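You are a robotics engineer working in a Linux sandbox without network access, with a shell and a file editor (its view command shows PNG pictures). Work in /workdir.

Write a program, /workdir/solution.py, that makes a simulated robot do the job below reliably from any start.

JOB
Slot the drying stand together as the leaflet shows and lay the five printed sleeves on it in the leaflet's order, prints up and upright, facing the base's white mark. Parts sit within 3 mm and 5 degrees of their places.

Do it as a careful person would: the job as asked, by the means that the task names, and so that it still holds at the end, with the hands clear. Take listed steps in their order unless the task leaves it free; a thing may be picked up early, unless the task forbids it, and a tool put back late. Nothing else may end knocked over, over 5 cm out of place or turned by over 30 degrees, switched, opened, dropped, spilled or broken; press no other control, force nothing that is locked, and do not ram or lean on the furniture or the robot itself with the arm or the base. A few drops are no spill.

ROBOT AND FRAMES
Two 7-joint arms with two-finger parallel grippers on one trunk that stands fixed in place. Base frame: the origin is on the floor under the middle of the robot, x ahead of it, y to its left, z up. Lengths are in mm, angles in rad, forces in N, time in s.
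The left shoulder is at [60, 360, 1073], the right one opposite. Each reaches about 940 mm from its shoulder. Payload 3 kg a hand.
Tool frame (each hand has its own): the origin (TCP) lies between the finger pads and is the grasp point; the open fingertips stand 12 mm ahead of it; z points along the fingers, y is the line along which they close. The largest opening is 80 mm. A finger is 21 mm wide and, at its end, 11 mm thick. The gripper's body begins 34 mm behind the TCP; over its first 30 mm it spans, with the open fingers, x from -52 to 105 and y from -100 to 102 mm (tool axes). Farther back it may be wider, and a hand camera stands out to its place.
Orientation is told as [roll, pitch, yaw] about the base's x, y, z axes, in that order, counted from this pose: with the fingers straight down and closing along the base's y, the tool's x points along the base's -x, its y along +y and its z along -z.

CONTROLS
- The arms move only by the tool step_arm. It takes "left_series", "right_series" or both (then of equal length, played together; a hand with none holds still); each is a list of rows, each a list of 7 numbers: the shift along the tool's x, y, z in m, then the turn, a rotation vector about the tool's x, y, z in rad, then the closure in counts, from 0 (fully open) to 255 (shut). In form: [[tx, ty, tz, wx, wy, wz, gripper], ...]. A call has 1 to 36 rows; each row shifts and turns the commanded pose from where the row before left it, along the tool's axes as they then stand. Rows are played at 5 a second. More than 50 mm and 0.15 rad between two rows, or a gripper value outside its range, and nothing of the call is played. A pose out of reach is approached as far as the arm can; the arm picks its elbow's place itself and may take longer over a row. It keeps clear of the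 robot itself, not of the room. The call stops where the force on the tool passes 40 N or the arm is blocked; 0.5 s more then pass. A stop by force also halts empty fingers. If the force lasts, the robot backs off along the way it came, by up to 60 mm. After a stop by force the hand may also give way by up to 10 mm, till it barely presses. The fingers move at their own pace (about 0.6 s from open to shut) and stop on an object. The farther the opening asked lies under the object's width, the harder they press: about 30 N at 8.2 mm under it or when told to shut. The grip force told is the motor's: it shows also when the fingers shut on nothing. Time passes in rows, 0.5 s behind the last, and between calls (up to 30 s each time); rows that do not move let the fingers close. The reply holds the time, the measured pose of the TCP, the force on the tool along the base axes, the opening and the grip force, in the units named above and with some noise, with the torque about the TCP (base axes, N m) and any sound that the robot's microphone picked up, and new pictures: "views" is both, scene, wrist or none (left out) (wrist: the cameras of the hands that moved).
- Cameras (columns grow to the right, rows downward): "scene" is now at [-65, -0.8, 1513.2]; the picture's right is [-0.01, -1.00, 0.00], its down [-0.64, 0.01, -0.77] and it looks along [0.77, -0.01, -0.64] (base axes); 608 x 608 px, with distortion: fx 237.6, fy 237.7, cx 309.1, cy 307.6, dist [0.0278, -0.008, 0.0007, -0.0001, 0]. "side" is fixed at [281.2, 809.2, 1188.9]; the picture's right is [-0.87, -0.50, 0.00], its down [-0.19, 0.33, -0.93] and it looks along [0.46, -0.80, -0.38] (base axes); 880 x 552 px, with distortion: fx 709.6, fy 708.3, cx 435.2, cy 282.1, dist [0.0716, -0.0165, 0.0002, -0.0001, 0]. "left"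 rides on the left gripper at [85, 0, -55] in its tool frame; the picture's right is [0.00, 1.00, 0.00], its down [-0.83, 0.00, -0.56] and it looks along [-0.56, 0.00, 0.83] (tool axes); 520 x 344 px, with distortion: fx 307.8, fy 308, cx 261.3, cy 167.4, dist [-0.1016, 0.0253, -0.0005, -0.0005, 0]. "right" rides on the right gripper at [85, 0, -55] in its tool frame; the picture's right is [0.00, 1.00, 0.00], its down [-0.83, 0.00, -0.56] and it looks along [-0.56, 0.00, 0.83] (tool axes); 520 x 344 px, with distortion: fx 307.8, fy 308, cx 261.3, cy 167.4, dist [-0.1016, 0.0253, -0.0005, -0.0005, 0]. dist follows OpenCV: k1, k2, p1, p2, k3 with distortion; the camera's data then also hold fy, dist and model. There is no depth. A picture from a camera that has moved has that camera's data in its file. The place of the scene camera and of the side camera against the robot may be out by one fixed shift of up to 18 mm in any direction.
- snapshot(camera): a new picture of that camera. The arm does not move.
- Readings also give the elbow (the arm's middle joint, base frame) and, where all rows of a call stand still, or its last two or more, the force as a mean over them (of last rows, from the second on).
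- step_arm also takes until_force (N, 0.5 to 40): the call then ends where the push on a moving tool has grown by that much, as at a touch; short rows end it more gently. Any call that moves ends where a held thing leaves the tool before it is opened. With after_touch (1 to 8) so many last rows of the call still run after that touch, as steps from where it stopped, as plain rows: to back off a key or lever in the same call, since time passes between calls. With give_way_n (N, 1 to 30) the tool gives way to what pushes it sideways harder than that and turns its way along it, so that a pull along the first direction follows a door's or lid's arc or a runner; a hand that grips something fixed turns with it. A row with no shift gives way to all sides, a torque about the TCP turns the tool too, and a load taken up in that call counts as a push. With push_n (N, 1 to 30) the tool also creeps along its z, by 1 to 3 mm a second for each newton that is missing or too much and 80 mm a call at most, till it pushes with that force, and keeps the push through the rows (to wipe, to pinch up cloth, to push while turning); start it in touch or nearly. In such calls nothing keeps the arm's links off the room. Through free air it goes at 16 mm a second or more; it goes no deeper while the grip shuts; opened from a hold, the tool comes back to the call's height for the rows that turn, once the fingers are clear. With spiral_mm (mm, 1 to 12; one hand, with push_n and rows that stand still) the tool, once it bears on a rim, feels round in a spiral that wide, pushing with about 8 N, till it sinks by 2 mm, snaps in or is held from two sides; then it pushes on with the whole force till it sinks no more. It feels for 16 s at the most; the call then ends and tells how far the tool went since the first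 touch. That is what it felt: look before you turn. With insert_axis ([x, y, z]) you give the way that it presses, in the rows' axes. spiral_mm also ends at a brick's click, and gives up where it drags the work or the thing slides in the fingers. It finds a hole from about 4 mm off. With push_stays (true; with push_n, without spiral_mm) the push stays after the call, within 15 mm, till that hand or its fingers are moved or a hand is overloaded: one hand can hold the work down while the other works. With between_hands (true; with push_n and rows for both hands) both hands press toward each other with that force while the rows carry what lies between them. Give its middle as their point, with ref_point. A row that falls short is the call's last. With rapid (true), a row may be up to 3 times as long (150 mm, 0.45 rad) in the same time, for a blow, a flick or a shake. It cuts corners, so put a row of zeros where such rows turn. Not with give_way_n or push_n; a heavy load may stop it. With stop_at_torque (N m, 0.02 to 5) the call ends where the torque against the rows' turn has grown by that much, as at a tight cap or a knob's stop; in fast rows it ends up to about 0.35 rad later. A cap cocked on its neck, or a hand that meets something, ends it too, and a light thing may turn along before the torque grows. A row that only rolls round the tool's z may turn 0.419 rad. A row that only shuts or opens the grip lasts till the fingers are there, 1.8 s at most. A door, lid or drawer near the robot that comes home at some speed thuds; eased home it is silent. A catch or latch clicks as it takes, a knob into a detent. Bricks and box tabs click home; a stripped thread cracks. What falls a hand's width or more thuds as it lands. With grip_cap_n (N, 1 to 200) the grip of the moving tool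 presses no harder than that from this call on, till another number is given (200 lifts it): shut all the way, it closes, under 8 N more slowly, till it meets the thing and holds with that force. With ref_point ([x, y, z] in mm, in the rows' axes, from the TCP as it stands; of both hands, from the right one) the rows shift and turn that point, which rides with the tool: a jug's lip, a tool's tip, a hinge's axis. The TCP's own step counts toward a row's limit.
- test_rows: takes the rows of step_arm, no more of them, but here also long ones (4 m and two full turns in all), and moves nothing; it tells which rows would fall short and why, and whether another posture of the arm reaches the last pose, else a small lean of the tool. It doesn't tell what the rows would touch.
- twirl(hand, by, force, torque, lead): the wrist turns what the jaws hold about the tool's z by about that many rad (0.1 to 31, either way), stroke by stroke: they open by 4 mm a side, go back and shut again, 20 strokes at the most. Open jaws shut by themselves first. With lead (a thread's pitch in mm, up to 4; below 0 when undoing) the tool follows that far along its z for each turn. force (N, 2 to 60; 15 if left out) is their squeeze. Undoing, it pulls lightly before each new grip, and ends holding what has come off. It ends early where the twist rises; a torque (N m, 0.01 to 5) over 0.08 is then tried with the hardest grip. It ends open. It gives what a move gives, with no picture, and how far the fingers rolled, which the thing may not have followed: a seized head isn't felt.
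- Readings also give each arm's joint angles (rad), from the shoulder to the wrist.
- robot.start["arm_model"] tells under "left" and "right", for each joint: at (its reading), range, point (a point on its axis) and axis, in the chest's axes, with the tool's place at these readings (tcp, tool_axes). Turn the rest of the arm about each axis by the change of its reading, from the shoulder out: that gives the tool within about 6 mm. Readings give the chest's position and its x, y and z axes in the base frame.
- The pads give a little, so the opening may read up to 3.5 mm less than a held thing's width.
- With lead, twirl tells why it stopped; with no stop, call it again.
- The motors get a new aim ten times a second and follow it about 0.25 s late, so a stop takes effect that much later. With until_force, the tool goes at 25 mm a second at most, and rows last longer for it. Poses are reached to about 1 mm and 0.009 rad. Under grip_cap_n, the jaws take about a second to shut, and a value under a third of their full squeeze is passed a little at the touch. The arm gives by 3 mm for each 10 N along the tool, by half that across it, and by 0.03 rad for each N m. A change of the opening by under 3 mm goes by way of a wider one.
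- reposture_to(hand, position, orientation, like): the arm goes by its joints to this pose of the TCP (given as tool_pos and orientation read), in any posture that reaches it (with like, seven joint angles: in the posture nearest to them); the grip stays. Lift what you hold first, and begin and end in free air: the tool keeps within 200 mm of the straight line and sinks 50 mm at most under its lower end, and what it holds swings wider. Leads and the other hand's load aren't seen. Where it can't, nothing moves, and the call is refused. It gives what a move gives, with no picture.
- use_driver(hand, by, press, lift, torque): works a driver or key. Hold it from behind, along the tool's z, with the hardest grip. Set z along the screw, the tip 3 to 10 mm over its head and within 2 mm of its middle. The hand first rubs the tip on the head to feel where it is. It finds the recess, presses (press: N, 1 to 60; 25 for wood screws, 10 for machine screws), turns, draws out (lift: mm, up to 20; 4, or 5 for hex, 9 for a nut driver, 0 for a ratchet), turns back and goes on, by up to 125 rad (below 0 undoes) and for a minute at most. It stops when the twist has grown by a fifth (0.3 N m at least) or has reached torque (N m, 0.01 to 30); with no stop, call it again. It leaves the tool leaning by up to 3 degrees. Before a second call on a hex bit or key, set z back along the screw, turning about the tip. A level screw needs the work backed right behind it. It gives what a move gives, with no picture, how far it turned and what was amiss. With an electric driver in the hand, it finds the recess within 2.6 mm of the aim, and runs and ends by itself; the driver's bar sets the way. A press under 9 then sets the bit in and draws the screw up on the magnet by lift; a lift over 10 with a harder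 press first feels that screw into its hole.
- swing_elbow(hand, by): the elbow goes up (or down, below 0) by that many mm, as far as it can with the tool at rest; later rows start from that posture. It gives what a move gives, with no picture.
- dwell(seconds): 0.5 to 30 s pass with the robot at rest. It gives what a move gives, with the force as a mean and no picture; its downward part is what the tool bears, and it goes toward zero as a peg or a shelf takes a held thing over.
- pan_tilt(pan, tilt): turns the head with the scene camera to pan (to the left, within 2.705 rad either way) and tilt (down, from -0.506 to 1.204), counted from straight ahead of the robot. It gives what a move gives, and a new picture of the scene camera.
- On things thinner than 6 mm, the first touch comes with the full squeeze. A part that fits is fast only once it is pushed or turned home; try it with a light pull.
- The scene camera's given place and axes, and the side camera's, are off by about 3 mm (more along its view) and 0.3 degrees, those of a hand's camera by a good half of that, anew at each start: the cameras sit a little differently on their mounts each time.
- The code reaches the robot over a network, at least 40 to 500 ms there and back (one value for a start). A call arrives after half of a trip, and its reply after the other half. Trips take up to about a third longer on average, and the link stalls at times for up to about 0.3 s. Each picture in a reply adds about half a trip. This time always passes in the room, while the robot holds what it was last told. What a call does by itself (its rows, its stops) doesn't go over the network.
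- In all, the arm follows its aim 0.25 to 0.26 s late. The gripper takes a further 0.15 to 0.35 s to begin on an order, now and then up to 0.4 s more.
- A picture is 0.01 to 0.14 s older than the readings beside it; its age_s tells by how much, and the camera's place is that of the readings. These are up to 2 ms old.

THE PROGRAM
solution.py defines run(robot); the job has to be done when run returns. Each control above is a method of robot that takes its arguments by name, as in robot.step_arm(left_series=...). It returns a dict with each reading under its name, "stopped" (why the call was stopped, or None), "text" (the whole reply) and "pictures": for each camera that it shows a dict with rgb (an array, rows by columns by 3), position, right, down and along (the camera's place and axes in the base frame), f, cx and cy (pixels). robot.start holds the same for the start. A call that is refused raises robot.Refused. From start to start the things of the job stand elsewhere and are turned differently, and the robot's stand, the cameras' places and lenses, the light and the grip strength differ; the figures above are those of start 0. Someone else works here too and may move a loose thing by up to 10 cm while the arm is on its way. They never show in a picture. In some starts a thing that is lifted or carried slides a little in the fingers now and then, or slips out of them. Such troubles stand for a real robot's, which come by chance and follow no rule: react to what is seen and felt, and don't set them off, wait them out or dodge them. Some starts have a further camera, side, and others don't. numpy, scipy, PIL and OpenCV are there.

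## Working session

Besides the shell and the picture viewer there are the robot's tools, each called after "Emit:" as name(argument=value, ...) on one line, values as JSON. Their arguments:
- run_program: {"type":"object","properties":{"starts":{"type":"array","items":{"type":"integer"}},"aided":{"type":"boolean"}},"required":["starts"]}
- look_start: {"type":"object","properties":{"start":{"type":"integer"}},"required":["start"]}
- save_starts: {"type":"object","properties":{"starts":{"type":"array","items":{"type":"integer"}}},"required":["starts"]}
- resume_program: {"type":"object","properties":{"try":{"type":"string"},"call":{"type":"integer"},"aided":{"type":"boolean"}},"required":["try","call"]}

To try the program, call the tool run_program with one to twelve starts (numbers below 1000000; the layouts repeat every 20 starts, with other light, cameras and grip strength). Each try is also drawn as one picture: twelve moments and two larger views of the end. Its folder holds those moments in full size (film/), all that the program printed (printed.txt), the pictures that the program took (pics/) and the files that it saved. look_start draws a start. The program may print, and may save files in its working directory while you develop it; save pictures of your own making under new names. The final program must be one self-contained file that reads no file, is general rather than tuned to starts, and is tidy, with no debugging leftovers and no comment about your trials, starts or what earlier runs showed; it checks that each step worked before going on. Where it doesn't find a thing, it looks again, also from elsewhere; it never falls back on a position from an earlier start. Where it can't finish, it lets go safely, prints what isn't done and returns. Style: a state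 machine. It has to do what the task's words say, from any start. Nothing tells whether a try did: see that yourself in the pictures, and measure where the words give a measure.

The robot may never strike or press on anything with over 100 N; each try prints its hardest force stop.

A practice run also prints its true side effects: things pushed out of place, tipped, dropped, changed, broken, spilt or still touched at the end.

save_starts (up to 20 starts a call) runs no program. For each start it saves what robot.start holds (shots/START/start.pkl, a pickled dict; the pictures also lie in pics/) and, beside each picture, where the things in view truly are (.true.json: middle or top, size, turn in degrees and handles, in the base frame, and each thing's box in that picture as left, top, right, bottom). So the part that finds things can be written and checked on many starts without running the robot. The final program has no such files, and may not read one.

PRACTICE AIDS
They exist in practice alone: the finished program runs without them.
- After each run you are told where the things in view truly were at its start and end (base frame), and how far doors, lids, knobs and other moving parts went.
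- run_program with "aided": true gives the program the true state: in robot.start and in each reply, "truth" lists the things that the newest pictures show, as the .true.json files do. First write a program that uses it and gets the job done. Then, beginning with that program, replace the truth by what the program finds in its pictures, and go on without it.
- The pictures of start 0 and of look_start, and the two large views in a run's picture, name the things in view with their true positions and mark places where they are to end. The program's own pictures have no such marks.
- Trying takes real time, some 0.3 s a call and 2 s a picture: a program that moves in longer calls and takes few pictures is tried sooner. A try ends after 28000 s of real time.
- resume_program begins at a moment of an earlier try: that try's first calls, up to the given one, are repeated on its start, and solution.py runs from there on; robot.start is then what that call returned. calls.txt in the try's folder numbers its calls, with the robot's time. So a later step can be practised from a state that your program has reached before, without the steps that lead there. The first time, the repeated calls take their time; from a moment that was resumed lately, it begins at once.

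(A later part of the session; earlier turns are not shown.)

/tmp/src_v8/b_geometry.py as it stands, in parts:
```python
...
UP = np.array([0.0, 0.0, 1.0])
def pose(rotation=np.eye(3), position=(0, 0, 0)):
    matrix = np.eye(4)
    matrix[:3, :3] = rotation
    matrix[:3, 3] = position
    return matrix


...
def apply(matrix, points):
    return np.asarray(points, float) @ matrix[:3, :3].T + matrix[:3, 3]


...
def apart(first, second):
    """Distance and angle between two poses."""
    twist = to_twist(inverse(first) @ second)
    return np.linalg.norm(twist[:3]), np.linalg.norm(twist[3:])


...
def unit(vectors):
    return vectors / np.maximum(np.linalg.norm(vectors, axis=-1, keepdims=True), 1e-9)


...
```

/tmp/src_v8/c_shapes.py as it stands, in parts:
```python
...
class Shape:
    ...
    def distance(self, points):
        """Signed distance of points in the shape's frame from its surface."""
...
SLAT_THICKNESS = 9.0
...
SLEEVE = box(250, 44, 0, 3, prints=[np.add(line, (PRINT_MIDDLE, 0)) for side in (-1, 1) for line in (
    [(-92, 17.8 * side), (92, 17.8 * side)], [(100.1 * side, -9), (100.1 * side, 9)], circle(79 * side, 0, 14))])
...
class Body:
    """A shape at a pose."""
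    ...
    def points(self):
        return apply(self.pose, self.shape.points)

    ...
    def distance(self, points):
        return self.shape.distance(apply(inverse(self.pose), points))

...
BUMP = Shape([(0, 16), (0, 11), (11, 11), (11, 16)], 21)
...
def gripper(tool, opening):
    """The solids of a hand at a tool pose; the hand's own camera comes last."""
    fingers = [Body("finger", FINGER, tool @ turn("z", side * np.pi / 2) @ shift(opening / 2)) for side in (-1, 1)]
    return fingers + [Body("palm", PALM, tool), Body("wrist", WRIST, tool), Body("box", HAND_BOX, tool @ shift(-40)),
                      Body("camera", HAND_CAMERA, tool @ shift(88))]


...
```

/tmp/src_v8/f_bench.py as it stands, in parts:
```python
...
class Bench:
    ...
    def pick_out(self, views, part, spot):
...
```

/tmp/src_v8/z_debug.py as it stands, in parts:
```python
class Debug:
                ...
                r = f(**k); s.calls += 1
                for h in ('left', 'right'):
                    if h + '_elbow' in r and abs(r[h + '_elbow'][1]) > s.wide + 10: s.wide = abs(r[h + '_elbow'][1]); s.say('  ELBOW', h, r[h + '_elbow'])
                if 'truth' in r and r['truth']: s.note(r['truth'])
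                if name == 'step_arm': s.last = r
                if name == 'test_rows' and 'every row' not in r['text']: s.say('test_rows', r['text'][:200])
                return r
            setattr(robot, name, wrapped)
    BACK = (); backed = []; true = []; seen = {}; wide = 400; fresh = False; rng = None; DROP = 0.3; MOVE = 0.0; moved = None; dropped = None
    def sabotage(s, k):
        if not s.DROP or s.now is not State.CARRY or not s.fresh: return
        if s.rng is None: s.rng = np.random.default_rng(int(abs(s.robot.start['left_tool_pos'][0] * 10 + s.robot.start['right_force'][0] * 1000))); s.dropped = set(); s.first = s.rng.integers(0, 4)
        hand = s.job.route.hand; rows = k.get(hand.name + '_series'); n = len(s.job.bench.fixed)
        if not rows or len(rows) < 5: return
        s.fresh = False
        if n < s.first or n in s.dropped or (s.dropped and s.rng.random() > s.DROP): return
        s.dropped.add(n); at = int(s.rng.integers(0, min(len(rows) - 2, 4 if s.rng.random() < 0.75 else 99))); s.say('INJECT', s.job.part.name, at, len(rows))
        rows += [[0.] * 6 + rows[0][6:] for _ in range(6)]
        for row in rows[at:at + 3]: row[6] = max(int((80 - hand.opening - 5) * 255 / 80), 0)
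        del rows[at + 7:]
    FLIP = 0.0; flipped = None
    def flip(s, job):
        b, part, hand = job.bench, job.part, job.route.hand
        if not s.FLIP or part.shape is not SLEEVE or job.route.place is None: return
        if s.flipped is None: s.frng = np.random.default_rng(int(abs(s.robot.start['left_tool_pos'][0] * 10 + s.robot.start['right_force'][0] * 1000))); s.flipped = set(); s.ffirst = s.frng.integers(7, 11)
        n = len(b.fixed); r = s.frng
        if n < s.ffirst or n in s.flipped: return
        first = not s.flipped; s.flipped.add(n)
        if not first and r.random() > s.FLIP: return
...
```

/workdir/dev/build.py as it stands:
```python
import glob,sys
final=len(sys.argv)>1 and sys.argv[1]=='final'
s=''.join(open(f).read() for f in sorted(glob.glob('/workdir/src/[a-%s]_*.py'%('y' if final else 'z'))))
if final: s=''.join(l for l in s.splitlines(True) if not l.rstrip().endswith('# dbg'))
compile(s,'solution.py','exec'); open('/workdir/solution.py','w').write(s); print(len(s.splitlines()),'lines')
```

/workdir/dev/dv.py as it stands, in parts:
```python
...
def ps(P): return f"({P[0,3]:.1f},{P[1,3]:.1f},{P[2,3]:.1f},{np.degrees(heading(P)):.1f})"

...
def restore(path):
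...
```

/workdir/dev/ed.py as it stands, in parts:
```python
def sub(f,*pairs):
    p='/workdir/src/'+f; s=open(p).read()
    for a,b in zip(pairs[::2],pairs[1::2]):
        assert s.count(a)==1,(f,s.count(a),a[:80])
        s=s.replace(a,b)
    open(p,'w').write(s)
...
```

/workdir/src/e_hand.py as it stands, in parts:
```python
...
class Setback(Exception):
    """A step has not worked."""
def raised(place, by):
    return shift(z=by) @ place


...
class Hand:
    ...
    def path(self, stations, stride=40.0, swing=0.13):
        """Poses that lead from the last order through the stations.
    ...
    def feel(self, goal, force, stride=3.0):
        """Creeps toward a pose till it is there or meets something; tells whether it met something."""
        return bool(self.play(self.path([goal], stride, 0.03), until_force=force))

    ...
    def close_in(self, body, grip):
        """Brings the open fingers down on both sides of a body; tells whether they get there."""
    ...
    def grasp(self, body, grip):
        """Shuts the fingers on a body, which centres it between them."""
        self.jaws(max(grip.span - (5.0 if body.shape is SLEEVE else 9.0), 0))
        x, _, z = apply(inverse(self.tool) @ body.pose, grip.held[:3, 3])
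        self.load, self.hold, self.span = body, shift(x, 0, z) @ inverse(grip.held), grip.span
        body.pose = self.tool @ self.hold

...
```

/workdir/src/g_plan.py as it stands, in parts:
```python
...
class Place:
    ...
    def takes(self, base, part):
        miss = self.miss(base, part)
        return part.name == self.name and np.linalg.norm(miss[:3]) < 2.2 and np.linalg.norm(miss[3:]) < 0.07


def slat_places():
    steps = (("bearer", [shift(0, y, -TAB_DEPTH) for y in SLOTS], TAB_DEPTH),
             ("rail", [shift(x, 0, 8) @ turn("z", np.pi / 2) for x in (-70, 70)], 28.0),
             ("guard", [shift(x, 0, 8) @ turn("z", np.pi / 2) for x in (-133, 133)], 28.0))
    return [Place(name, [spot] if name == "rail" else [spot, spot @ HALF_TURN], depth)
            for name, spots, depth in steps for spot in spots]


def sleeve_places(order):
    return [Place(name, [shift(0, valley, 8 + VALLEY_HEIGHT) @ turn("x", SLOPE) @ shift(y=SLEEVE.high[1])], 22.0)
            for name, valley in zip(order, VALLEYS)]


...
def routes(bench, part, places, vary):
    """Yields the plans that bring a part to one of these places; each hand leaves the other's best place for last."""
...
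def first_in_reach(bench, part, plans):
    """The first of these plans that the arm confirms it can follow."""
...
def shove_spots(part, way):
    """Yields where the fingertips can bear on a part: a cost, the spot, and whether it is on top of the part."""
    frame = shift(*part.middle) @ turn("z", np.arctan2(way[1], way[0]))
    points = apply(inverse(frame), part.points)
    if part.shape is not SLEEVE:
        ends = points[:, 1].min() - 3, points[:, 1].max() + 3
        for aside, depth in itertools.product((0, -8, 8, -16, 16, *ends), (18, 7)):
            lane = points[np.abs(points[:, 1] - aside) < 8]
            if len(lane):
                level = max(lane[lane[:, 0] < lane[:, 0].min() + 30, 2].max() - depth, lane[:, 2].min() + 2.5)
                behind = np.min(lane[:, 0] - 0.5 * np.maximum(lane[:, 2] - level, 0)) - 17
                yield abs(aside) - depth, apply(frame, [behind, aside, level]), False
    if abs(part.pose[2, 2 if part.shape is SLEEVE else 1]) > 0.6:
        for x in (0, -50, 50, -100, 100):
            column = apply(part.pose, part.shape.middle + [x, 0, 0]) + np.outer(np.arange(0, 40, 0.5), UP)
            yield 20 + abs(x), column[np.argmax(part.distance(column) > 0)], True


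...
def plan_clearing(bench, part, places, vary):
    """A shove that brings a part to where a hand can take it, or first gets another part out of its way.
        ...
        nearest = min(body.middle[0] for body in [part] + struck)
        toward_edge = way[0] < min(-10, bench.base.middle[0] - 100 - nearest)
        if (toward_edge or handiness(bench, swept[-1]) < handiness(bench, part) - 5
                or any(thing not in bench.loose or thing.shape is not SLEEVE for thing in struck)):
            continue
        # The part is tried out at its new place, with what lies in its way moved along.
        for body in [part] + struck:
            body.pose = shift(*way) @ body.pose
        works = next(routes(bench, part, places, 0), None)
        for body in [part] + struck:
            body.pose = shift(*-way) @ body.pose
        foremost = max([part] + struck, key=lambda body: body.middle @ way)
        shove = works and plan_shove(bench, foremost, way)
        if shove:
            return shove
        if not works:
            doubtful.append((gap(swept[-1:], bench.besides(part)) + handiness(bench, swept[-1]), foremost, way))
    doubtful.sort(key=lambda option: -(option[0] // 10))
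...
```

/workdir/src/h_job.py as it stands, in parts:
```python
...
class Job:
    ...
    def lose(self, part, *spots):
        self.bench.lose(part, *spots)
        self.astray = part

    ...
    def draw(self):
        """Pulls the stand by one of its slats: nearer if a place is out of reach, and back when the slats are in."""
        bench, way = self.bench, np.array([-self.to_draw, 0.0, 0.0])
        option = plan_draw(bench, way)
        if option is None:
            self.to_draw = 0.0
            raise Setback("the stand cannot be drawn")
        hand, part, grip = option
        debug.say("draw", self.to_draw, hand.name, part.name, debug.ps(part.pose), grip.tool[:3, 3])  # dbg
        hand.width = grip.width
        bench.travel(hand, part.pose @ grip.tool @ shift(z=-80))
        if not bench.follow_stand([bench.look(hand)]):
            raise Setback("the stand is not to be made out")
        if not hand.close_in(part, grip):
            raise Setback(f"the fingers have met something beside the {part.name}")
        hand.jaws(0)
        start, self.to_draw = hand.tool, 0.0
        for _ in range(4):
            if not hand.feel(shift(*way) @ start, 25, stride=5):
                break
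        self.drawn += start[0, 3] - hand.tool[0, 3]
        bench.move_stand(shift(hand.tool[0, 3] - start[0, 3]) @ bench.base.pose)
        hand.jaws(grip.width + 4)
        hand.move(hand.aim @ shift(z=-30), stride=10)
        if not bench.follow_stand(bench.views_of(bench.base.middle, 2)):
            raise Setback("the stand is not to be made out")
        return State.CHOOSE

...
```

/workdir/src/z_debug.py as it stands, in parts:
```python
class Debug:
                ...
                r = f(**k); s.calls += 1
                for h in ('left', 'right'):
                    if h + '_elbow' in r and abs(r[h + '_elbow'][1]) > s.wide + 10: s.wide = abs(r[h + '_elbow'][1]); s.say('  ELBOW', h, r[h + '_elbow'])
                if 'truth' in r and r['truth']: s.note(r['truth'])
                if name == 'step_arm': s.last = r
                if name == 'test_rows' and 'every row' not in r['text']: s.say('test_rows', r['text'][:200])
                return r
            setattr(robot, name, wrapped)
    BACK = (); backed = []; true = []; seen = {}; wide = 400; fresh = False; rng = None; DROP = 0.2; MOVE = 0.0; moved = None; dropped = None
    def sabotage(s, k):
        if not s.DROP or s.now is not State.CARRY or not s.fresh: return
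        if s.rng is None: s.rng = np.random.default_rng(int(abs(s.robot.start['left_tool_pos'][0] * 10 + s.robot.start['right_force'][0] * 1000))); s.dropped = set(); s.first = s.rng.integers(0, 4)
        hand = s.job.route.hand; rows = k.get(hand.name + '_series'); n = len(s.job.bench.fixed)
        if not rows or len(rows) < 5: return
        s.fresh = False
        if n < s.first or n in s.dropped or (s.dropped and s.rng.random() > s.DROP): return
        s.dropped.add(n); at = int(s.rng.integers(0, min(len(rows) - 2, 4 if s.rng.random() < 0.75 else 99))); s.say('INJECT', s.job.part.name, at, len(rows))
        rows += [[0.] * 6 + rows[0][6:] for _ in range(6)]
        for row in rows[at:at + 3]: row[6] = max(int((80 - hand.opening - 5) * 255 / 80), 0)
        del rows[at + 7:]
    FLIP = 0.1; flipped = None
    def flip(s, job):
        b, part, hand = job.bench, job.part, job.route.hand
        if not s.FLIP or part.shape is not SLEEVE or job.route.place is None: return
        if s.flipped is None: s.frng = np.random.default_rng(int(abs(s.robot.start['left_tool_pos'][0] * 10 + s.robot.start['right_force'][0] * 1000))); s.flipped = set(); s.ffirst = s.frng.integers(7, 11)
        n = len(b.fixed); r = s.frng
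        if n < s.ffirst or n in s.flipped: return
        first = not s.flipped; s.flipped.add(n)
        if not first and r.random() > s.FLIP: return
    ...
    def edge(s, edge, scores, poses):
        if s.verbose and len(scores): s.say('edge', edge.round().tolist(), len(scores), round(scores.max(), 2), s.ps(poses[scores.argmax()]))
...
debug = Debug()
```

```bash
cd /workdir; python3 - <<'E'
import sys; sys.path.insert(0,'dev')
from ed import *
sub('g_plan.py','''    if abs(part.pose[2, 2 if part.shape is SLEEVE else 1]) > 0.6:
        for x in (0, -50, 50, -100, 100):
            column = apply(part.pose, part.shape.middle + [x, 0, 0]) + np.outer(np.arange(0, 40, 0.5), UP)
            yield 20 + abs(x), column[np.argmax(part.distance(column) > 0)], True
''','''    flatness = abs(part.pose[2, 2 if part.shape is SLEEVE else 1])
    if flatness > 0.6:
        for x in (0, -50, 50, -100, 100):
            column = apply(part.pose, part.shape.middle + [x, 0, 0]) + np.outer(np.arange(0, 40, 0.5), UP)
            yield 20 + abs(x), column[np.argmax(part.distance(column) > 0)], True
    # A slat that leans away from the way is righted by its top edge.
    if part.shape is not SLEEVE and flatness < 0.75 and part.pose[:3, 2] @ unit(way) < -0.15:
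        stretch = points[np.abs(points[:, 1]) < 30]
        for ahead in (0, 5, 9):
            yield ahead, apply(frame, stretch[stretch[:, 2].argmax()] + [ahead, 0, 0]), True
''',
'''        works = next(routes(bench, part, places, 0), None)
''','''        works = first_in_reach(bench, part, routes(bench, part, places, 0))
''')
E
cat /tmp/t175.py; cat > /tmp/tclr.py <<'E'
import sys,time
sys.path.insert(0,'dev')
from dv import *
for f in sys.argv[1:]:
    b,views,part,D=restore(f)
    debug.f=open('/tmp/dbg.txt','w')
    part=b.pick_out(views,part,D['spot'])
    pl=[p for p in slat_places()+sleeve_places(['blue','red','purple','green','orange']) if p.name==part.name and not any(p.takes(b.base,q) for q in b.fixed)]
    t=time.time()
    r=next(routes(b,part,pl,0),None)
    print(f,part.name,debug.ps(part.pose),len(pl),'route',r and (r.hand.name,r.place is None),round(time.time()-t,1))
    s=plan_clearing(b,part,pl,8)
    print('  ',s and (s.hand.name,s.part.name,s.way.round(1),debug.ps(s.tool),s.on_top),round(time.time()-t,1))
E
python3 /tmp/tclr.py runs/041_start164/d0266_seek.pkl runs/041_start160/d0152_seek.pkl; ls runs/041_start161 | grep seek.pkl
```

```text
import sys,time
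sys.path.insert(0,'dev')
from dv import *
b,views,part,D=restore('runs/039_start175/d0346_seek.pkl')
debug.f=open('/tmp/dbg.txt','w')
part=b.pick_out(views,part,D['spot'])
pl=sleeve_places(['blue','red','purple','green','orange'])[0]
t=time.time(); s=plan_clearing(b,part,[pl],0); print(s.hand.name,s.part.name,s.way,s.on_top,time.time()-t)
runs/041_start164/d0266_seek.pkl guard (676.9,474.8,754.5|-179.6,24.7) 2 route None 2.5
   ('left', 'guard', array([  0.2, -30. ,  -0. ]), '(705.4,494.3,819.3|135.4,180.0)', True) 5.4
runs/041_start160/d0152_seek.pkl bearer (763.3,270.6,757.3|0.1,52.7) 1 route None 0.6
   ('left', 'bearer', array([  0.1, -30. ,   0. ]), '(763.3,289.5,789.7|135.1,180.0)', True) 2.2
d0152_seek.pkl
d0268_seek.pkl
d0288_seek.pkl
d0310_seek.pkl
d0340_seek.pkl
d0369_seek.pkl
d0398_seek.pkl
d0426_seek.pkl
d0455_seek.pkl
d0483_seek.pkl
d0511_seek.pkl
d0719_seek.pkl
d0840_seek.pkl
```

```bash
cd /workdir; python3 dev/build.py
```

```text
2224 lines
```

Emit:
run_program(starts=[160,161,164], aided=true)

```text
start 160: the program ran to its end; ended at 1245 s after 641 calls; force stops 0; side effects: none; picture: runs/042_start160/film.png
truly, at the start (base frame, mm): stand base middle [730.0, -9.0, 753.0], turned -4.0 degrees; cross bearer middle [762.0, 274.0, 772.0], turned 0.0 degrees; cross bearer middle [762.0, 238.0, 772.0], turned 0.0 degrees; cross bearer middle [762.0, 202.0, 772.0], turned 0.0 degrees; toothed rail middle [762.0, 346.0, 776.0], turned 0.0 degrees; side guard middle [762.0, 418.0, 776.0], turned 0.0 degrees; toothed rail middle [762.0, 310.0, 776.0], turned 0.0 degrees; side guard middle [762.0, 382.0, 776.0], turned 0.0 degrees; orange printed sleeve middle [842.0, -330.0, 759.0], turned -93.0 degrees; green printed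 sleeve middle [639.0, -318.0, 759.0], turned -93.0 degrees; purple printed sleeve middle [910.0, -333.0, 759.0], turned -93.0 degrees; red printed sleeve middle [775.0, -326.0, 759.0], turned -93.0 degrees; blue printed sleeve middle [707.0, -322.0, 759.0], turned -93.0 degrees; slat board middle [762.0, 310.0, 749.0], turned -90.0 degrees
truly, at the end (base frame, mm): stand base middle [723.0, -8.0, 753.0], turned -4.0 degrees; cross bearer middle [716.0, -108.0, 779.0], turned -4.0 degrees; cross bearer middle [724.0, -8.0, 779.0], turned -4.0 degrees; cross bearer middle [730.0, 91.0, 779.0], turned 176.0 degrees; toothed rail middle [793.0, -13.0, 803.0], turned 86.0 degrees; side guard middle [856.0, -17.0, 803.0], turned -94.0 degrees; toothed rail middle [654.0, -4.0, 803.0], turned 86.0 degrees; side guard middle [591.0, 1.0, 803.0], turned -94.0 degrees; orange printed sleeve middle [716.0, -105.0, 821.0], turned -4.0 degrees; green printed sleeve middle [720.0, -55.0, 821.0], turned -4.0 degrees; purple printed sleeve middle [724.0, -5.0, 821.0], turned -4.0 degrees; red printed sleeve middle [727.0, 45.0, 821.0], turned -4.0 degrees; blue printed sleeve middle [731.0, 95.0, 821.0], turned -4.0 degrees
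carry: the bearer has left the fingers
carry: the bearer has left the fingers
carry: injected flip
shove: the orange has to be moved
shove: the purple has to be moved
all done

start 161: the program ran to its end; ended at 1317 s after 622 calls; force stops 0; side effects: none; picture: runs/042_start161/film.png
truly, at the start (base frame, mm): stand base middle [459.0, 39.0, 753.0], turned -91.0 degrees; cross bearer middle [462.0, 324.0, 772.0], turned 0.0 degrees; cross bearer middle [462.0, 288.0, 772.0], turned 0.0 degrees; cross bearer middle [462.0, 252.0, 772.0], turned 0.0 degrees; toothed rail middle [462.0, 396.0, 776.0], turned 0.0 degrees; side guard middle [462.0, 468.0, 776.0], turned 0.0 degrees; toothed rail middle [462.0, 360.0, 776.0], turned 0.0 degrees; side guard middle [462.0, 432.0, 776.0], turned 0.0 degrees; orange printed sleeve middle [528.0, -263.0, 759.0], turned -90.0 degrees; green printed sleeve middle [324.0, -263.0, 759.0], turned -90.0 degrees; purple printed sleeve middle [596.0, -263.0, 759.0], turned -90.0 degrees; red printed sleeve middle [460.0, -263.0, 759.0], turned -90.0 degrees; blue printed sleeve middle [392.0, -263.0, 759.0], turned -90.0 degrees; sleeve board middle [460.0, -263.0, 749.0], turned -90.0 degrees; slat board middle [462.0, 360.0, 749.0], turned -90.0 degrees; leaflet middle [798.0, 75.0, 873.0], turned -92.0 degrees
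truly, at the end (base frame, mm): stand base middle [459.0, 39.0, 753.0], turned -91.0 degrees; cross bearer middle [359.0, 41.0, 779.0], turned 89.0 degrees; cross bearer middle [459.0, 39.0, 779.0], turned -91.0 degrees; cross bearer middle [559.0, 37.0, 779.0], turned -91.0 degrees; toothed rail middle [457.0, -31.0, 803.0], turned -1.0 degrees; side guard middle [456.0, -94.0, 803.0], turned -1.0 degrees; toothed rail middle [460.0, 109.0, 803.0], turned -1.0 degrees; side guard middle [462.0, 172.0, 803.0], turned 179.0 degrees; orange printed sleeve middle [362.0, 41.0, 821.0], turned -91.0 degrees; green printed sleeve middle [412.0, 40.0, 821.0], turned -91.0 degrees; purple printed sleeve middle [462.0, 38.0, 821.0], turned -91.0 degrees; red printed sleeve middle [512.0, 37.0, 821.0], turned -91.0 degrees; blue printed sleeve middle [562.0, 36.0, 821.0], turned -91.0 degrees; slat board middle [462.0, 360.0, 749.0], turned -90.0 degrees; sleeve board middle [460.0, -263.0, 749.0], turned -90.0 degrees
carry: the bearer has left the fingers
carry: the guard has left the fingers
carry: injected flip
carry: the orange has left the fingers
all done

start 164: the program ran to its end; ended at 1688 s after 890 calls; force stops 0; side effects: none; picture: runs/042_start164/film.png
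truly, at the start (base frame, mm): stand base middle [671.0, 104.0, 753.0], turned -88.0 degrees; cross bearer middle [677.0, 369.0, 772.0], turned 0.0 degrees; cross bearer middle [677.0, 333.0, 772.0], turned 0.0 degrees; cross bearer middle [677.0, 297.0, 772.0], turned 0.0 degrees; toothed rail middle [676.0, 441.0, 776.0], turned 0.0 degrees; side guard middle [676.0, 512.0, 776.0], turned 0.0 degrees; toothed rail middle [676.0, 405.0, 776.0], turned 0.0 degrees; side guard middle [676.0, 476.0, 776.0], turned 0.0 degrees; orange printed sleeve middle [725.0, -235.0, 759.0], turned -90.0 degrees; green printed sleeve middle [521.0, -235.0, 759.0], turned -90.0 degrees; purple printed sleeve middle [793.0, -235.0, 759.0], turned -90.0 degrees; red printed sleeve middle [657.0, -235.0, 759.0], turned -90.0 degrees; blue printed sleeve middle [589.0, -235.0, 759.0], turned -90.0 degrees; sleeve board middle [657.0, -235.0, 749.0], turned -90.0 degrees
truly, at the end (base frame, mm): stand base middle [671.0, 103.0, 753.0], turned -88.0 degrees; cross bearer middle [571.0, 99.0, 779.0], turned -87.0 degrees; cross bearer middle [671.0, 103.0, 779.0], turned 93.0 degrees; cross bearer middle [771.0, 107.0, 779.0], turned -87.0 degrees; toothed rail middle [674.0, 33.0, 803.0], turned 3.0 degrees; side guard middle [677.0, -30.0, 803.0], turned 3.0 degrees; toothed rail middle [668.0, 173.0, 803.0], turned 2.0 degrees; side guard middle [665.0, 236.0, 803.0], turned 3.0 degrees; orange printed sleeve middle [575.0, 98.0, 821.0], turned -87.0 degrees; green printed sleeve middle [624.0, 100.0, 821.0], turned -87.0 degrees; purple printed sleeve middle [674.0, 104.0, 821.0], turned -87.0 degrees; red printed sleeve middle [724.0, 104.0, 821.0], turned -87.0 degrees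; blue printed sleeve middle [774.0, 108.0, 821.0], turned -87.0 degrees
carry: the bearer has left the fingers
carry: the guard has left the fingers
shove: the guard has to be moved
shove: the guard has to be moved
pick: the fingers have missed the guard
pick: the fingers have missed the guard
pick: the fingers have missed the guard
carry: the blue has left the fingers
carry: injected flip
carry: the red has left the fingers
carry: the red has left the fingers
carry: the red has left the fingers
seat: the red does not go in
carry: the purple has left the fingers
shove: the purple has to be moved
shove: the purple has to be moved
carry: the orange has left the fingers
all done
```

```bash
cd /workdir; grep -v "best_fit\|truth\|NEW" runs/042_start164/log.txt | awk '/INJECT guard/{f=1} f' | grep -i "setback\|shove \|sought\|INJECT\|until_force\|push_n\|plan \|refit\|n=3 \|^PICK\|^SEAT" | cut -c1-200 | sed -n '1,62p'; ls runs/042_start164 | grep "seek.jpg"
```

```text
   INJECT guard 0 11
   SETBACK carry: the guard has left the fingers
     #245 left n=3 to [671.1 337.4 903.6] err [ 0.  -0.5 -0.1] [-0.11 -0.06  0.34] F[-0.4, 1.1, -0.3] open 5.8 g0.0    
     #247 right n=3 to [ 319.5 -379.4 1080. ] err [ 0.3 -0.2  1. ] [-0.11  0.   -0.  ] F[0.1, -0.3, -0.3] open 79.9 g0.0    
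   sought guard (676.8,473.6,756.5|0.5,42.8) 0.94 577
   refit guard [-0.88 2.27 0.01|2.54 0.05 0.02] 0.57
PLAN guard call=259 t=439.2 wall=403
   plan guard left  grip [ 0.  0. 46.] [[-1.0, 0.0, -0.0], [0.0, 0.41, -0.91]] 24 slack [153, 176]
SHOVE guard call=261 t=439.2 wall=431
   shove left guard [  0.4 -50.    0. ] (676.6,492.6,796.1|90.5,180.0) True
   SETBACK shove: the guard has to be moved
     #265 left n=13 to [676.6 492.6 784.1] err [ 0.4  0.2 22.8] [ 0.17  0.   -0.08] F[-0.3, -0.6, -0.1] open 0.0 g14.5 {'until_force': 3} stopped in row 7 (left hand): the force on the tool changed by
     #266 left n=17 to [677.4 442.8 806.9] err [ -0.4   1.3 -28.2] [0. 0. 0.] F[-0.1, 0.0, -0.6] open 0.0 g14.3 {'push_n': 4, 'insert_axis': [-0.002999995500001903, -1.3527718997649133e-20, 0.99999550
   sought guard (676.7,473.6,756.8|-179.5,43.3) 0.96 620
   refit guard [0.13 1.71 0.61|-7.14 0.16 0.10] 0.77
PLAN guard call=280 t=495.1 wall=465
   plan guard left  grip [60.  0. 52.] [[1.0, -0.0, -0.0], [-0.0, -0.14, -0.99]] 18 slack [234, 234]
SHOVE guard call=282 t=495.1 wall=475
   shove left guard [-103.    -0.8   -0. ] (837.5,494.1,785.7|90.5,180.0) False
   SETBACK shove: the guard has to be moved
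     #285 left n=9 to [837.5 494.1 785.7] err [-0.2  0.9 -1. ] [-0.12  0.29 -0.07] F[0.7, -0.6, -0.3] open 0.1 g16.3 {'until_force': 3}   
     #286 left n=21 to [734.4 493.6 785.3] err [-0.1 -0.   0.3] [-0.07 -0.06 -0.04] F[-0.3, -0.5, 0.3] open 0.1 g17.3 {'until_force': 4}   
   sought guard (580.6,472.6,754.5|-178.9,42.8) 0.85 1024
   refit guard [0.50 -1.51 -0.05|-1.76 -0.20 -0.12] 0.94
PLAN guard call=302 t=541.9 wall=507
   plan guard left  grip [60.  0. 46.] [[0.99, 0.04, 0.11], [0.12, -0.34, -0.93]] 23 slack [219, 210]
PICK guard call=303 t=541.9 wall=510
   refit guard [0.00 0.09 -0.04|0.13 0.04 0.12] 0.9
     #307 left n=7 to [519.5 512.6 808.5] err [ 0.7 -0.5 -0.3] [ 0.16 -0.07 -0.23] F[-0.2, -0.4, -0.4] open 22.4 g0.1 {'until_force': 5}   
     #309 left n=9 to [518.  502.5 784.6] err [ 0.4  1.  -0. ] [ 0.16 -0.07  0.29] F[0.8, -0.5, 0.2] open 22.4 g0.0 {'until_force': 5}   
     #310 left n=3 to [518.2 502.9 784.6] err [ 0.5 -2.2  2.7] [-0.95 -0.3  -0.59] F[-1.2, -6.3, 7.5] open 13.4 g20.9    
   SETBACK pick: the fingers have missed the guard
     #311 left n=3 to [518.2 502.9 784.6] err [ 0.4 -1.7  2.3] [-1.12 -0.29 -0.46] F[0.1, -0.2, 0.0] open 19.6 g0.1    
     #313 right n=3 to [ 319.5 -379.4 1080. ] err [ 0.5 -0.5  0.7] [-0.11  0.   -0.  ] F[1.2, 0.4, -0.2] open 79.9 g0.1    
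   sought guard (580.7,472.4,754.5|1.1,43.0) 0.9 845
   refit guard [-0.69 -0.78 0.08|-0.49 0.01 -0.00] 0.94
PLAN guard call=327 t=588.7 wall=543
   plan guard left  grip [-60.   0.  46.] [[-1.0, 0.0, -0.0], [0.0, 0.34, -0.94]] 23 slack [197, 234]
PICK guard call=328 t=588.7 wall=546
   refit guard [0.07 0.23 -0.04|-0.21 -0.07 0.08] 0.87
     #331 left n=7 to [516.5 512.8 808.1] err [-0.4  0.8 -1.3] [ 0.22 -0.23  0.17] F[-1.0, -0.3, -1.2] open 22.7 g0.0 {'until_force': 5}   
     #333 left n=9 to [518.2 502.6 784.2] err [-0.1 -0.  -0.3] [0.21 0.29 0.11] F[-0.3, 0.0, -1.1] open 22.7 g0.1 {'until_force': 5}   
     #334 left n=3 to [518.2 502.6 784.1] err [ 0.4 -2.3  2.5] [-0.74  0.15 -0.5 ] F[-1.3, -4.4, 7.4] open 13.3 g20.6    
   SETBACK pick: the fingers have missed the guard
     #335 left n=3 to [518.2 502.6 784.1] err [ 0.6 -2.2  1.9] [-0.85  0.14 -0.51] F[-0.5, -0.7, 1.0] open 19.3 g0.0    
     #337 right n=3 to [ 319.5 -379.4 1080. ] err [ 0.6 -0.5  0.7] [-0.11  0.   -0.  ] F[0.9, -0.5, 0.7] open 79.9 g0.0    
   sought guard (581.1,472.0,754.2|-178.9,43.6) 0.88 808
   refit guard [0.28 0.24 -0.72|-0.19 0.02 -0.03] 0.86
PLAN guard call=351 t=631.6 wall=577
   plan guard left  grip [60.  0. 49.] [[1.0, -0.0, -0.0], [-0.0, -0.34, -0.94]] 23 slack [198, 234]
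PICK guard call=352 t=631.6 wall=582
   refit guard [-0.15 0.20 0.00|0.25 0.05 0.09] 0.88
     #356 left n=8 to [516.8 513.7 806.8] err [-0.3  0.4 -0.4] [ 0.25  0.02 -0.09] F[-0.6, -0.4, 0.6] open 23.1 g0.1 {'until_force': 5}   
     #358 left n=8 to [518.4 504.5 785.8] err [-0.1  0.   0.2] [ 0.25  0.02 -0.09] F[0.2, -0.1, 0.1] open 23.1 g0.0 {'until_force': 5}   
     #359 left n=3 to [518.4 504.5 785.9] err [ 0.2 -1.3  2.5] [-0.48 -0.06  0.13] F[-1.0, -3.7, 6.0] open 13.1 g21.4    
   SETBACK pick: the fingers have missed the guard
     #360 left n=3 to [518.4 504.5 785.9] err [ 0.4 -1.1  2.7] [-0.48  0.06  0.13] F[-1.1, -1.2, -0.2] open 19.4 g0.0    
     #362 right n=3 to [ 319.5 -379.4 1080. ] err [ 0.5 -0.5  0.7] [-0.11  0.   -0.  ] F[0.6, -0.4, 0.8] open 79.9 g0.1    
   sought guard (581.3,473.8,753.9|0.1,40.5) 0.86 943
   refit guard [-0.04 0.18 0.23|0.16 0.01 -0.02] 0.85
PLAN guard call=375 t=674.4 wall=615
   plan guard left  grip [-75.   0.  56.] [[-1.0, 0.0, -0.0], [0.0, 0.14, -0.99]] 18 slack [207, 237]
d0115_seek.jpg
d0259_seek.jpg
d0280_seek.jpg
d0302_seek.jpg
d0327_seek.jpg
d0351_seek.jpg
d0375_seek.jpg
d0476_seek.jpg
d0547_seek.jpg
d0574_seek.jpg
d0602_seek.jpg
d0629_seek.jpg
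d0720_seek.jpg
d0740_seek.jpg
d0760_seek.jpg
d0842_seek.jpg
```

```bash
cd /workdir; grep -v "best_fit\|truth\|NEW" runs/042_start164/log.txt | awk '/INJECT flip/{f=1} f' | grep -i "setback\|shove \|sought\|INJECT\|push_n\|plan \|refit\|n=3 .* g[1-9]\|^PICK\|^SEAT\|held\|over\|down\|^CARRY\|check" | cut -c1-200 | sed -n '1,75p'
```

```text
   INJECT flip red
     #521 left n=3 to [684.6 104.6 986.6] err [ 0.  -0.6 -0.2] [ 0.02 -0.11 -0.14] F[-3.2, 1.2, 0.0] open 43.7 g10.5    
   SETBACK carry: injected flip
RECOVER red call=529 t=969.5 wall=865
   sought red (651.1,400.3,762.2|-57.5,179.9) 0.98 537
PLAN red call=547 t=993.8 wall=902
   plan red left pass grip [ 0.  -0.  -1.5] [[-1.0, 0.0, 0.0], [0.0, 0.0, 1.0]] 53 slack [194, 155]
PICK red call=548 t=993.8 wall=910
   refit red [0.03 0.07 0.19|-0.06 0.06 -0.00] 0.94
     #554 left n=3 to [651.4 400.6 770.8] err [-0.1  0.1  0.1] [ 0.03 -0.59  0.06] F[0.5, -0.5, 0.1] open 43.5 g10.4    
CARRY red call=555 t=1027.4 wall=918
     #556 left n=15 to [657.6 307.9 989. ] err [ -7.1  93.2 -63.4] [ 28.   -10.05 -36.81] F[-0.4, 1.2, 1.1] open 38.5 g0.0  stopped in row 5 (left hand): the held thing left the tool; the commanded po
   SETBACK carry: the red has left the fingers
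RECOVER red call=556 t=1029.0 wall=920
   sought red (648.3,399.3,761.7|-57.2,179.3) 0.96 537
PLAN red call=574 t=1051.3 wall=953
   plan red left pass grip [ 0.  -0.  -1.5] [[-1.0, 0.0, 0.0], [0.0, 0.0, 1.0]] 53 slack [198, 155]
PICK red call=575 t=1051.3 wall=960
   refit red [-0.14 0.09 -0.01|-0.14 0.03 -0.03] 0.94
     #583 left n=3 to [648.  398.9 771. ] err [ 0.2 -0.4  0.2] [ 0.03 -0.05 -0.  ] F[-0.1, -0.4, 0.4] open 43.3 g10.4    
CARRY red call=584 t=1086.0 wall=969
   INJECT red 1 15
   SETBACK carry: the red has left the fingers
RECOVER red call=586 t=1090.6 wall=972
   sought red (645.4,400.7,762.3|-56.7,178.0) 0.94 586
PLAN red call=602 t=1111.0 wall=1003
   plan red left pass grip [ 0. -0. -4.] [[-1.0, 0.0, 0.0], [0.0, 0.0, 1.0]] 53 slack [193, 156]
PICK red call=603 t=1111.0 wall=1011
   refit red [-0.24 0.16 0.45|0.14 0.05 0.04] 0.91
     #609 left n=3 to [645.6 400.7 770.1] err [0.  0.  0.2] [ 0. -0.  0.] F[-0.7, 0.0, -0.4] open 43.2 g10.1    
CARRY red call=610 t=1143.8 wall=1018
     #611 left n=15 to [654.2 304.5 988.8] err [ -10.7   97.  -108.9] [ 27.7  -10.6  -38.13] F[-1.5, -0.2, 1.9] open 38.6 g0.1  stopped in row 4 (left hand): the held thing left the tool; the commande
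   SETBACK carry: the red has left the fingers
RECOVER red call=611 t=1145.1 wall=1019
   sought red (622.2,388.9,762.0|126.8,173.5) 0.98 603
PLAN red call=629 t=1172.8 wall=1051
   plan red left pass grip [31.  -0.  -1.5] [[1.0, 0.0, 0.0], [-0.0, 0.0, 1.0]] 53 slack [229, 155]
PICK red call=630 t=1172.8 wall=1059
   refit red [-0.00 0.08 0.19|-0.01 -0.08 0.02] 0.94
     #636 left n=3 to [602.4 413.5 769. ] err [ 0.   0.1 -0.2] [ 0. -0. -0.] F[-0.4, -0.4, -0.2] open 43.2 g10.4    
CARRY red call=637 t=1201.4 wall=1069
   held red moved [0.53 -0.22 0.07|-0.39 -1.64 -179.88] 0.83 [[0.85, 299.18], [1.0, 50.0]]
PLAN red call=645 t=1220.6 wall=1087
   plan red right  grip [16.   0.   4.5] [[1.0, -0.0, -0.0], [-0.0, 0.0, -1.0]] 53 slack [116, 51]
PICK red call=649 t=1227.6 wall=1093
   held red moved [-0.29 -0.44 -0.65|-4.28 -0.12 0.09] 0.81 [[0.84, 279.0], [0.84, 49.0]]
     #659 right n=3 to [679.3 100.4 993.8] err [ 0.  -0.3 -0. ] [-0.13 -0.07  0.15] F[-0.1, -0.1, 0.7] open 43.4 g10.9    
CARRY red call=661 t=1252.1 wall=1111
   held red moved [-0.20 -0.07 0.49|4.66 0.27 -0.09] 0.92 [[0.94, 139.15], [0.99, 110.0]]
SEAT red call=669 t=1270.8 wall=1126
   over [-0.33 9.04 23.07|-0.04 -0.02 -0.04]
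   down [-0.14 1.72 4.94|0.19 0.14 -0.10]
   SETBACK seat: the red does not go in
RECOVER red call=672 t=1277.1 wall=1132
     #675 right n=3 to [722.9  89.3 861.9] err [-0.3 -0.2  0.2] [-0.01  0.11 -0.11] F[-0.2, -0.1, -0.5] open 43.4 g10.1    
CARRY red call=676 t=1284.6 wall=1139
     #677 right n=3 to [723.2  89.2 878.7] err [0.5 1.2 0.9] [-0.25  0.31 -0.1 ] F[0.2, 0.0, 0.3] open 43.4 g10.4    
   held red moved [0.43 -0.38 -3.89|-2.65 0.06 -0.12] 0.87 [[0.91, 139.22], [0.92, 113.0]]
SEAT red call=683 t=1293.5 wall=1149
   over [0.52 9.87 22.90|-0.17 -0.26 0.17]
   down [-0.00 -0.19 0.90|-0.23 0.22 -0.02]
CHECK red call=690 t=1304.3 wall=1156
   check red [0.17 0.06 0.04|0.40 0.07 0.05] 0.95
PLAN purple call=693 t=1307.3 wall=1158
   plan purple right  grip [16.   0.   4.5] [[1.0, -0.0, -0.0], [-0.0, 0.0, -1.0]] 53 slack [45, 92]
PICK purple call=696 t=1312.2 wall=1161
   refit purple [0.41 -0.58 -0.00|0.17 0.21 0.28] 0.97
     #702 right n=3 to [ 792.9 -250.2  762.5] err [-0.6  0.8  0.5] [ 0.17  0.03 -0.08] F[0.4, -0.6, -0.8] open 43.3 g10.8    
CARRY purple call=703 t=1324.9 wall=1169
   INJECT purple 3 13
   SETBACK carry: the purple has left the fingers
RECOVER purple call=704 t=1328.3 wall=1171
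   sought purple (772.8,-185.0,757.6|-89.4,0.3) 0.98 1078
   refit orange [0.56 0.13 -0.38|-0.51 0.03 0.20] 0.97
PLAN purple call=720 t=1349.9 wall=1208
```

View /workdir/runs/042_start164/d0574_seek.jpg

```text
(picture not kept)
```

```bash
cd /workdir; grep -v "best_fit" runs/042_start164/log.txt | awk '/#549 /{f=1} f' | cut -c1-330 | sed -n '1,18p'
```

```text
     #549 left n=15 to [651.  400.3 823.7] err [-0.6 -0.2  0.3] [-0.14  0.05  0.39] F[0.0, -0.2, 0.6] open 53.3 g0.1    
     #550 left n=1 to [650.4 400.1 824. ] err [ 0.  -0.3 -0.3] [-0.  0.  0.] F[0.0, -0.1, 0.8] open 53.3 g0.0    
   refit red [0.03 0.07 0.19|-0.06 0.06 -0.00] 0.94
     #551 left n=10 to [651.1 400.2 778. ] err [0.7 0.8 0.7] [ 0.45  0.08 -0.07] F[-0.1, -0.9, -0.3] open 53.3 g0.0 {'until_force': 5}   
     #552 left n=1 to [651.1 400.2 778. ] err [ 0.3  0.4 -0.6] [-0.06  0.03 -0.13] F[0.0, 0.4, -0.3] open 53.3 g0.1    
     #553 left n=5 to [651.1 400.2 763.5] err [0.3 0.4 7.3] [-0.07  0.16 -0.13] F[1.0, 0.0, -0.6] open 53.3 g0.0 {'until_force': 5} stopped in row 5 (left hand): the force on the tool changed by as much as was asked; the commanded pose now lies on the row's line, as far along as the tool got  
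     #554 left n=3 to [651.4 400.6 770.8] err [-0.1  0.1  0.1] [ 0.03 -0.59  0.06] F[0.5, -0.5, 0.1] open 43.5 g10.4    
     NEW 555 red printed sleeve [651.0, 401.0, 785.0] -58.0 179
     #555 left n=4 to [651.4 400.6 795.8] err [-0.6  0.2 -0.7] [ 0.03 -0.59  0.06] F[0.1, 0.2, -1.1] open 43.5 g10.7    
CARRY red call=555 t=1027.4 wall=918
     NEW 556 red printed sleeve [648.0, 399.0, 760.0] -57.0 180
     #556 left n=15 to [657.6 307.9 989. ] err [ -7.1  93.2 -63.4] [ 28.   -10.05 -36.81] F[-0.4, 1.2, 1.1] open 38.5 g0.0  stopped in row 5 (left hand): the held thing left the tool; the commanded pose is now the measured one  
   SETBACK carry: the red has left the fingers
RECOVER red call=556 t=1029.0 wall=920
     #557 left n=3 to [650.5 401.1 925.6] err [-0.2 -1.2 -0.5] [-0.    0.   -0.11] F[0.4, -0.1, 0.4] open 44.1 g0.0    
     #558 left n=4 to [650.2 401.3 960.6] err [-0.1 -1.1  0. ] [ 0.    0.   -0.11] F[0.0, -0.2, 1.0] open 44.1 g0.1    
     #559 right n=3 to [ 320.7 -380.6 1081. ] err [ 0.3  0.7 -0.4] [-0.11  0.23 -0.11] F[0.2, -0.2, -0.9] open 67.4 g0.1    
CHOOSE red call=559 t=1033.3 wall=922
```

```bash
cd /workdir; python3 - <<'E'
import sys; sys.path.insert(0,'dev')
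from ed import *
sub('h_job.py','''        if not hand.close_in(part, grip):
            if not giver:
                bench.bumps += [Body("bump", BUMP, finger.pose) for finger in gripper(hand.tool, hand.opening)[:2]]
                self.lose(part)
            raise Setback(f"the fingers have met something beside the {part.name}")
        hand.grasp(part, grip)
''','''        astride = hand.close_in(part, grip)
        if not giver and apart(hand.tool, part.pose @ grip.tool)[0] > (4 if astride else 0):
            bench.bumps += [Body("bump", BUMP, finger.pose) for finger in gripper(hand.tool, hand.opening)[:2]]
        if not astride:
            if not giver:
                self.lose(part)
            raise Setback(f"the fingers have met something beside the {part.name}")
        hand.grasp(part, grip)
        if grip.span == SLAT_THICKNESS and 3 < hand.opening - grip.span < 7:
            # A slat that is caught leaning comes upright between the fingers only as it is lifted.
            hand.feel(raised(hand.aim, 10), 10)
''')
sub('z_debug.py','DROP = 0.2;','DROP = 0.3;','FLIP = 0.1;','FLIP = 0.0;')
E
python3 dev/build.py
```

```text
2229 lines
```

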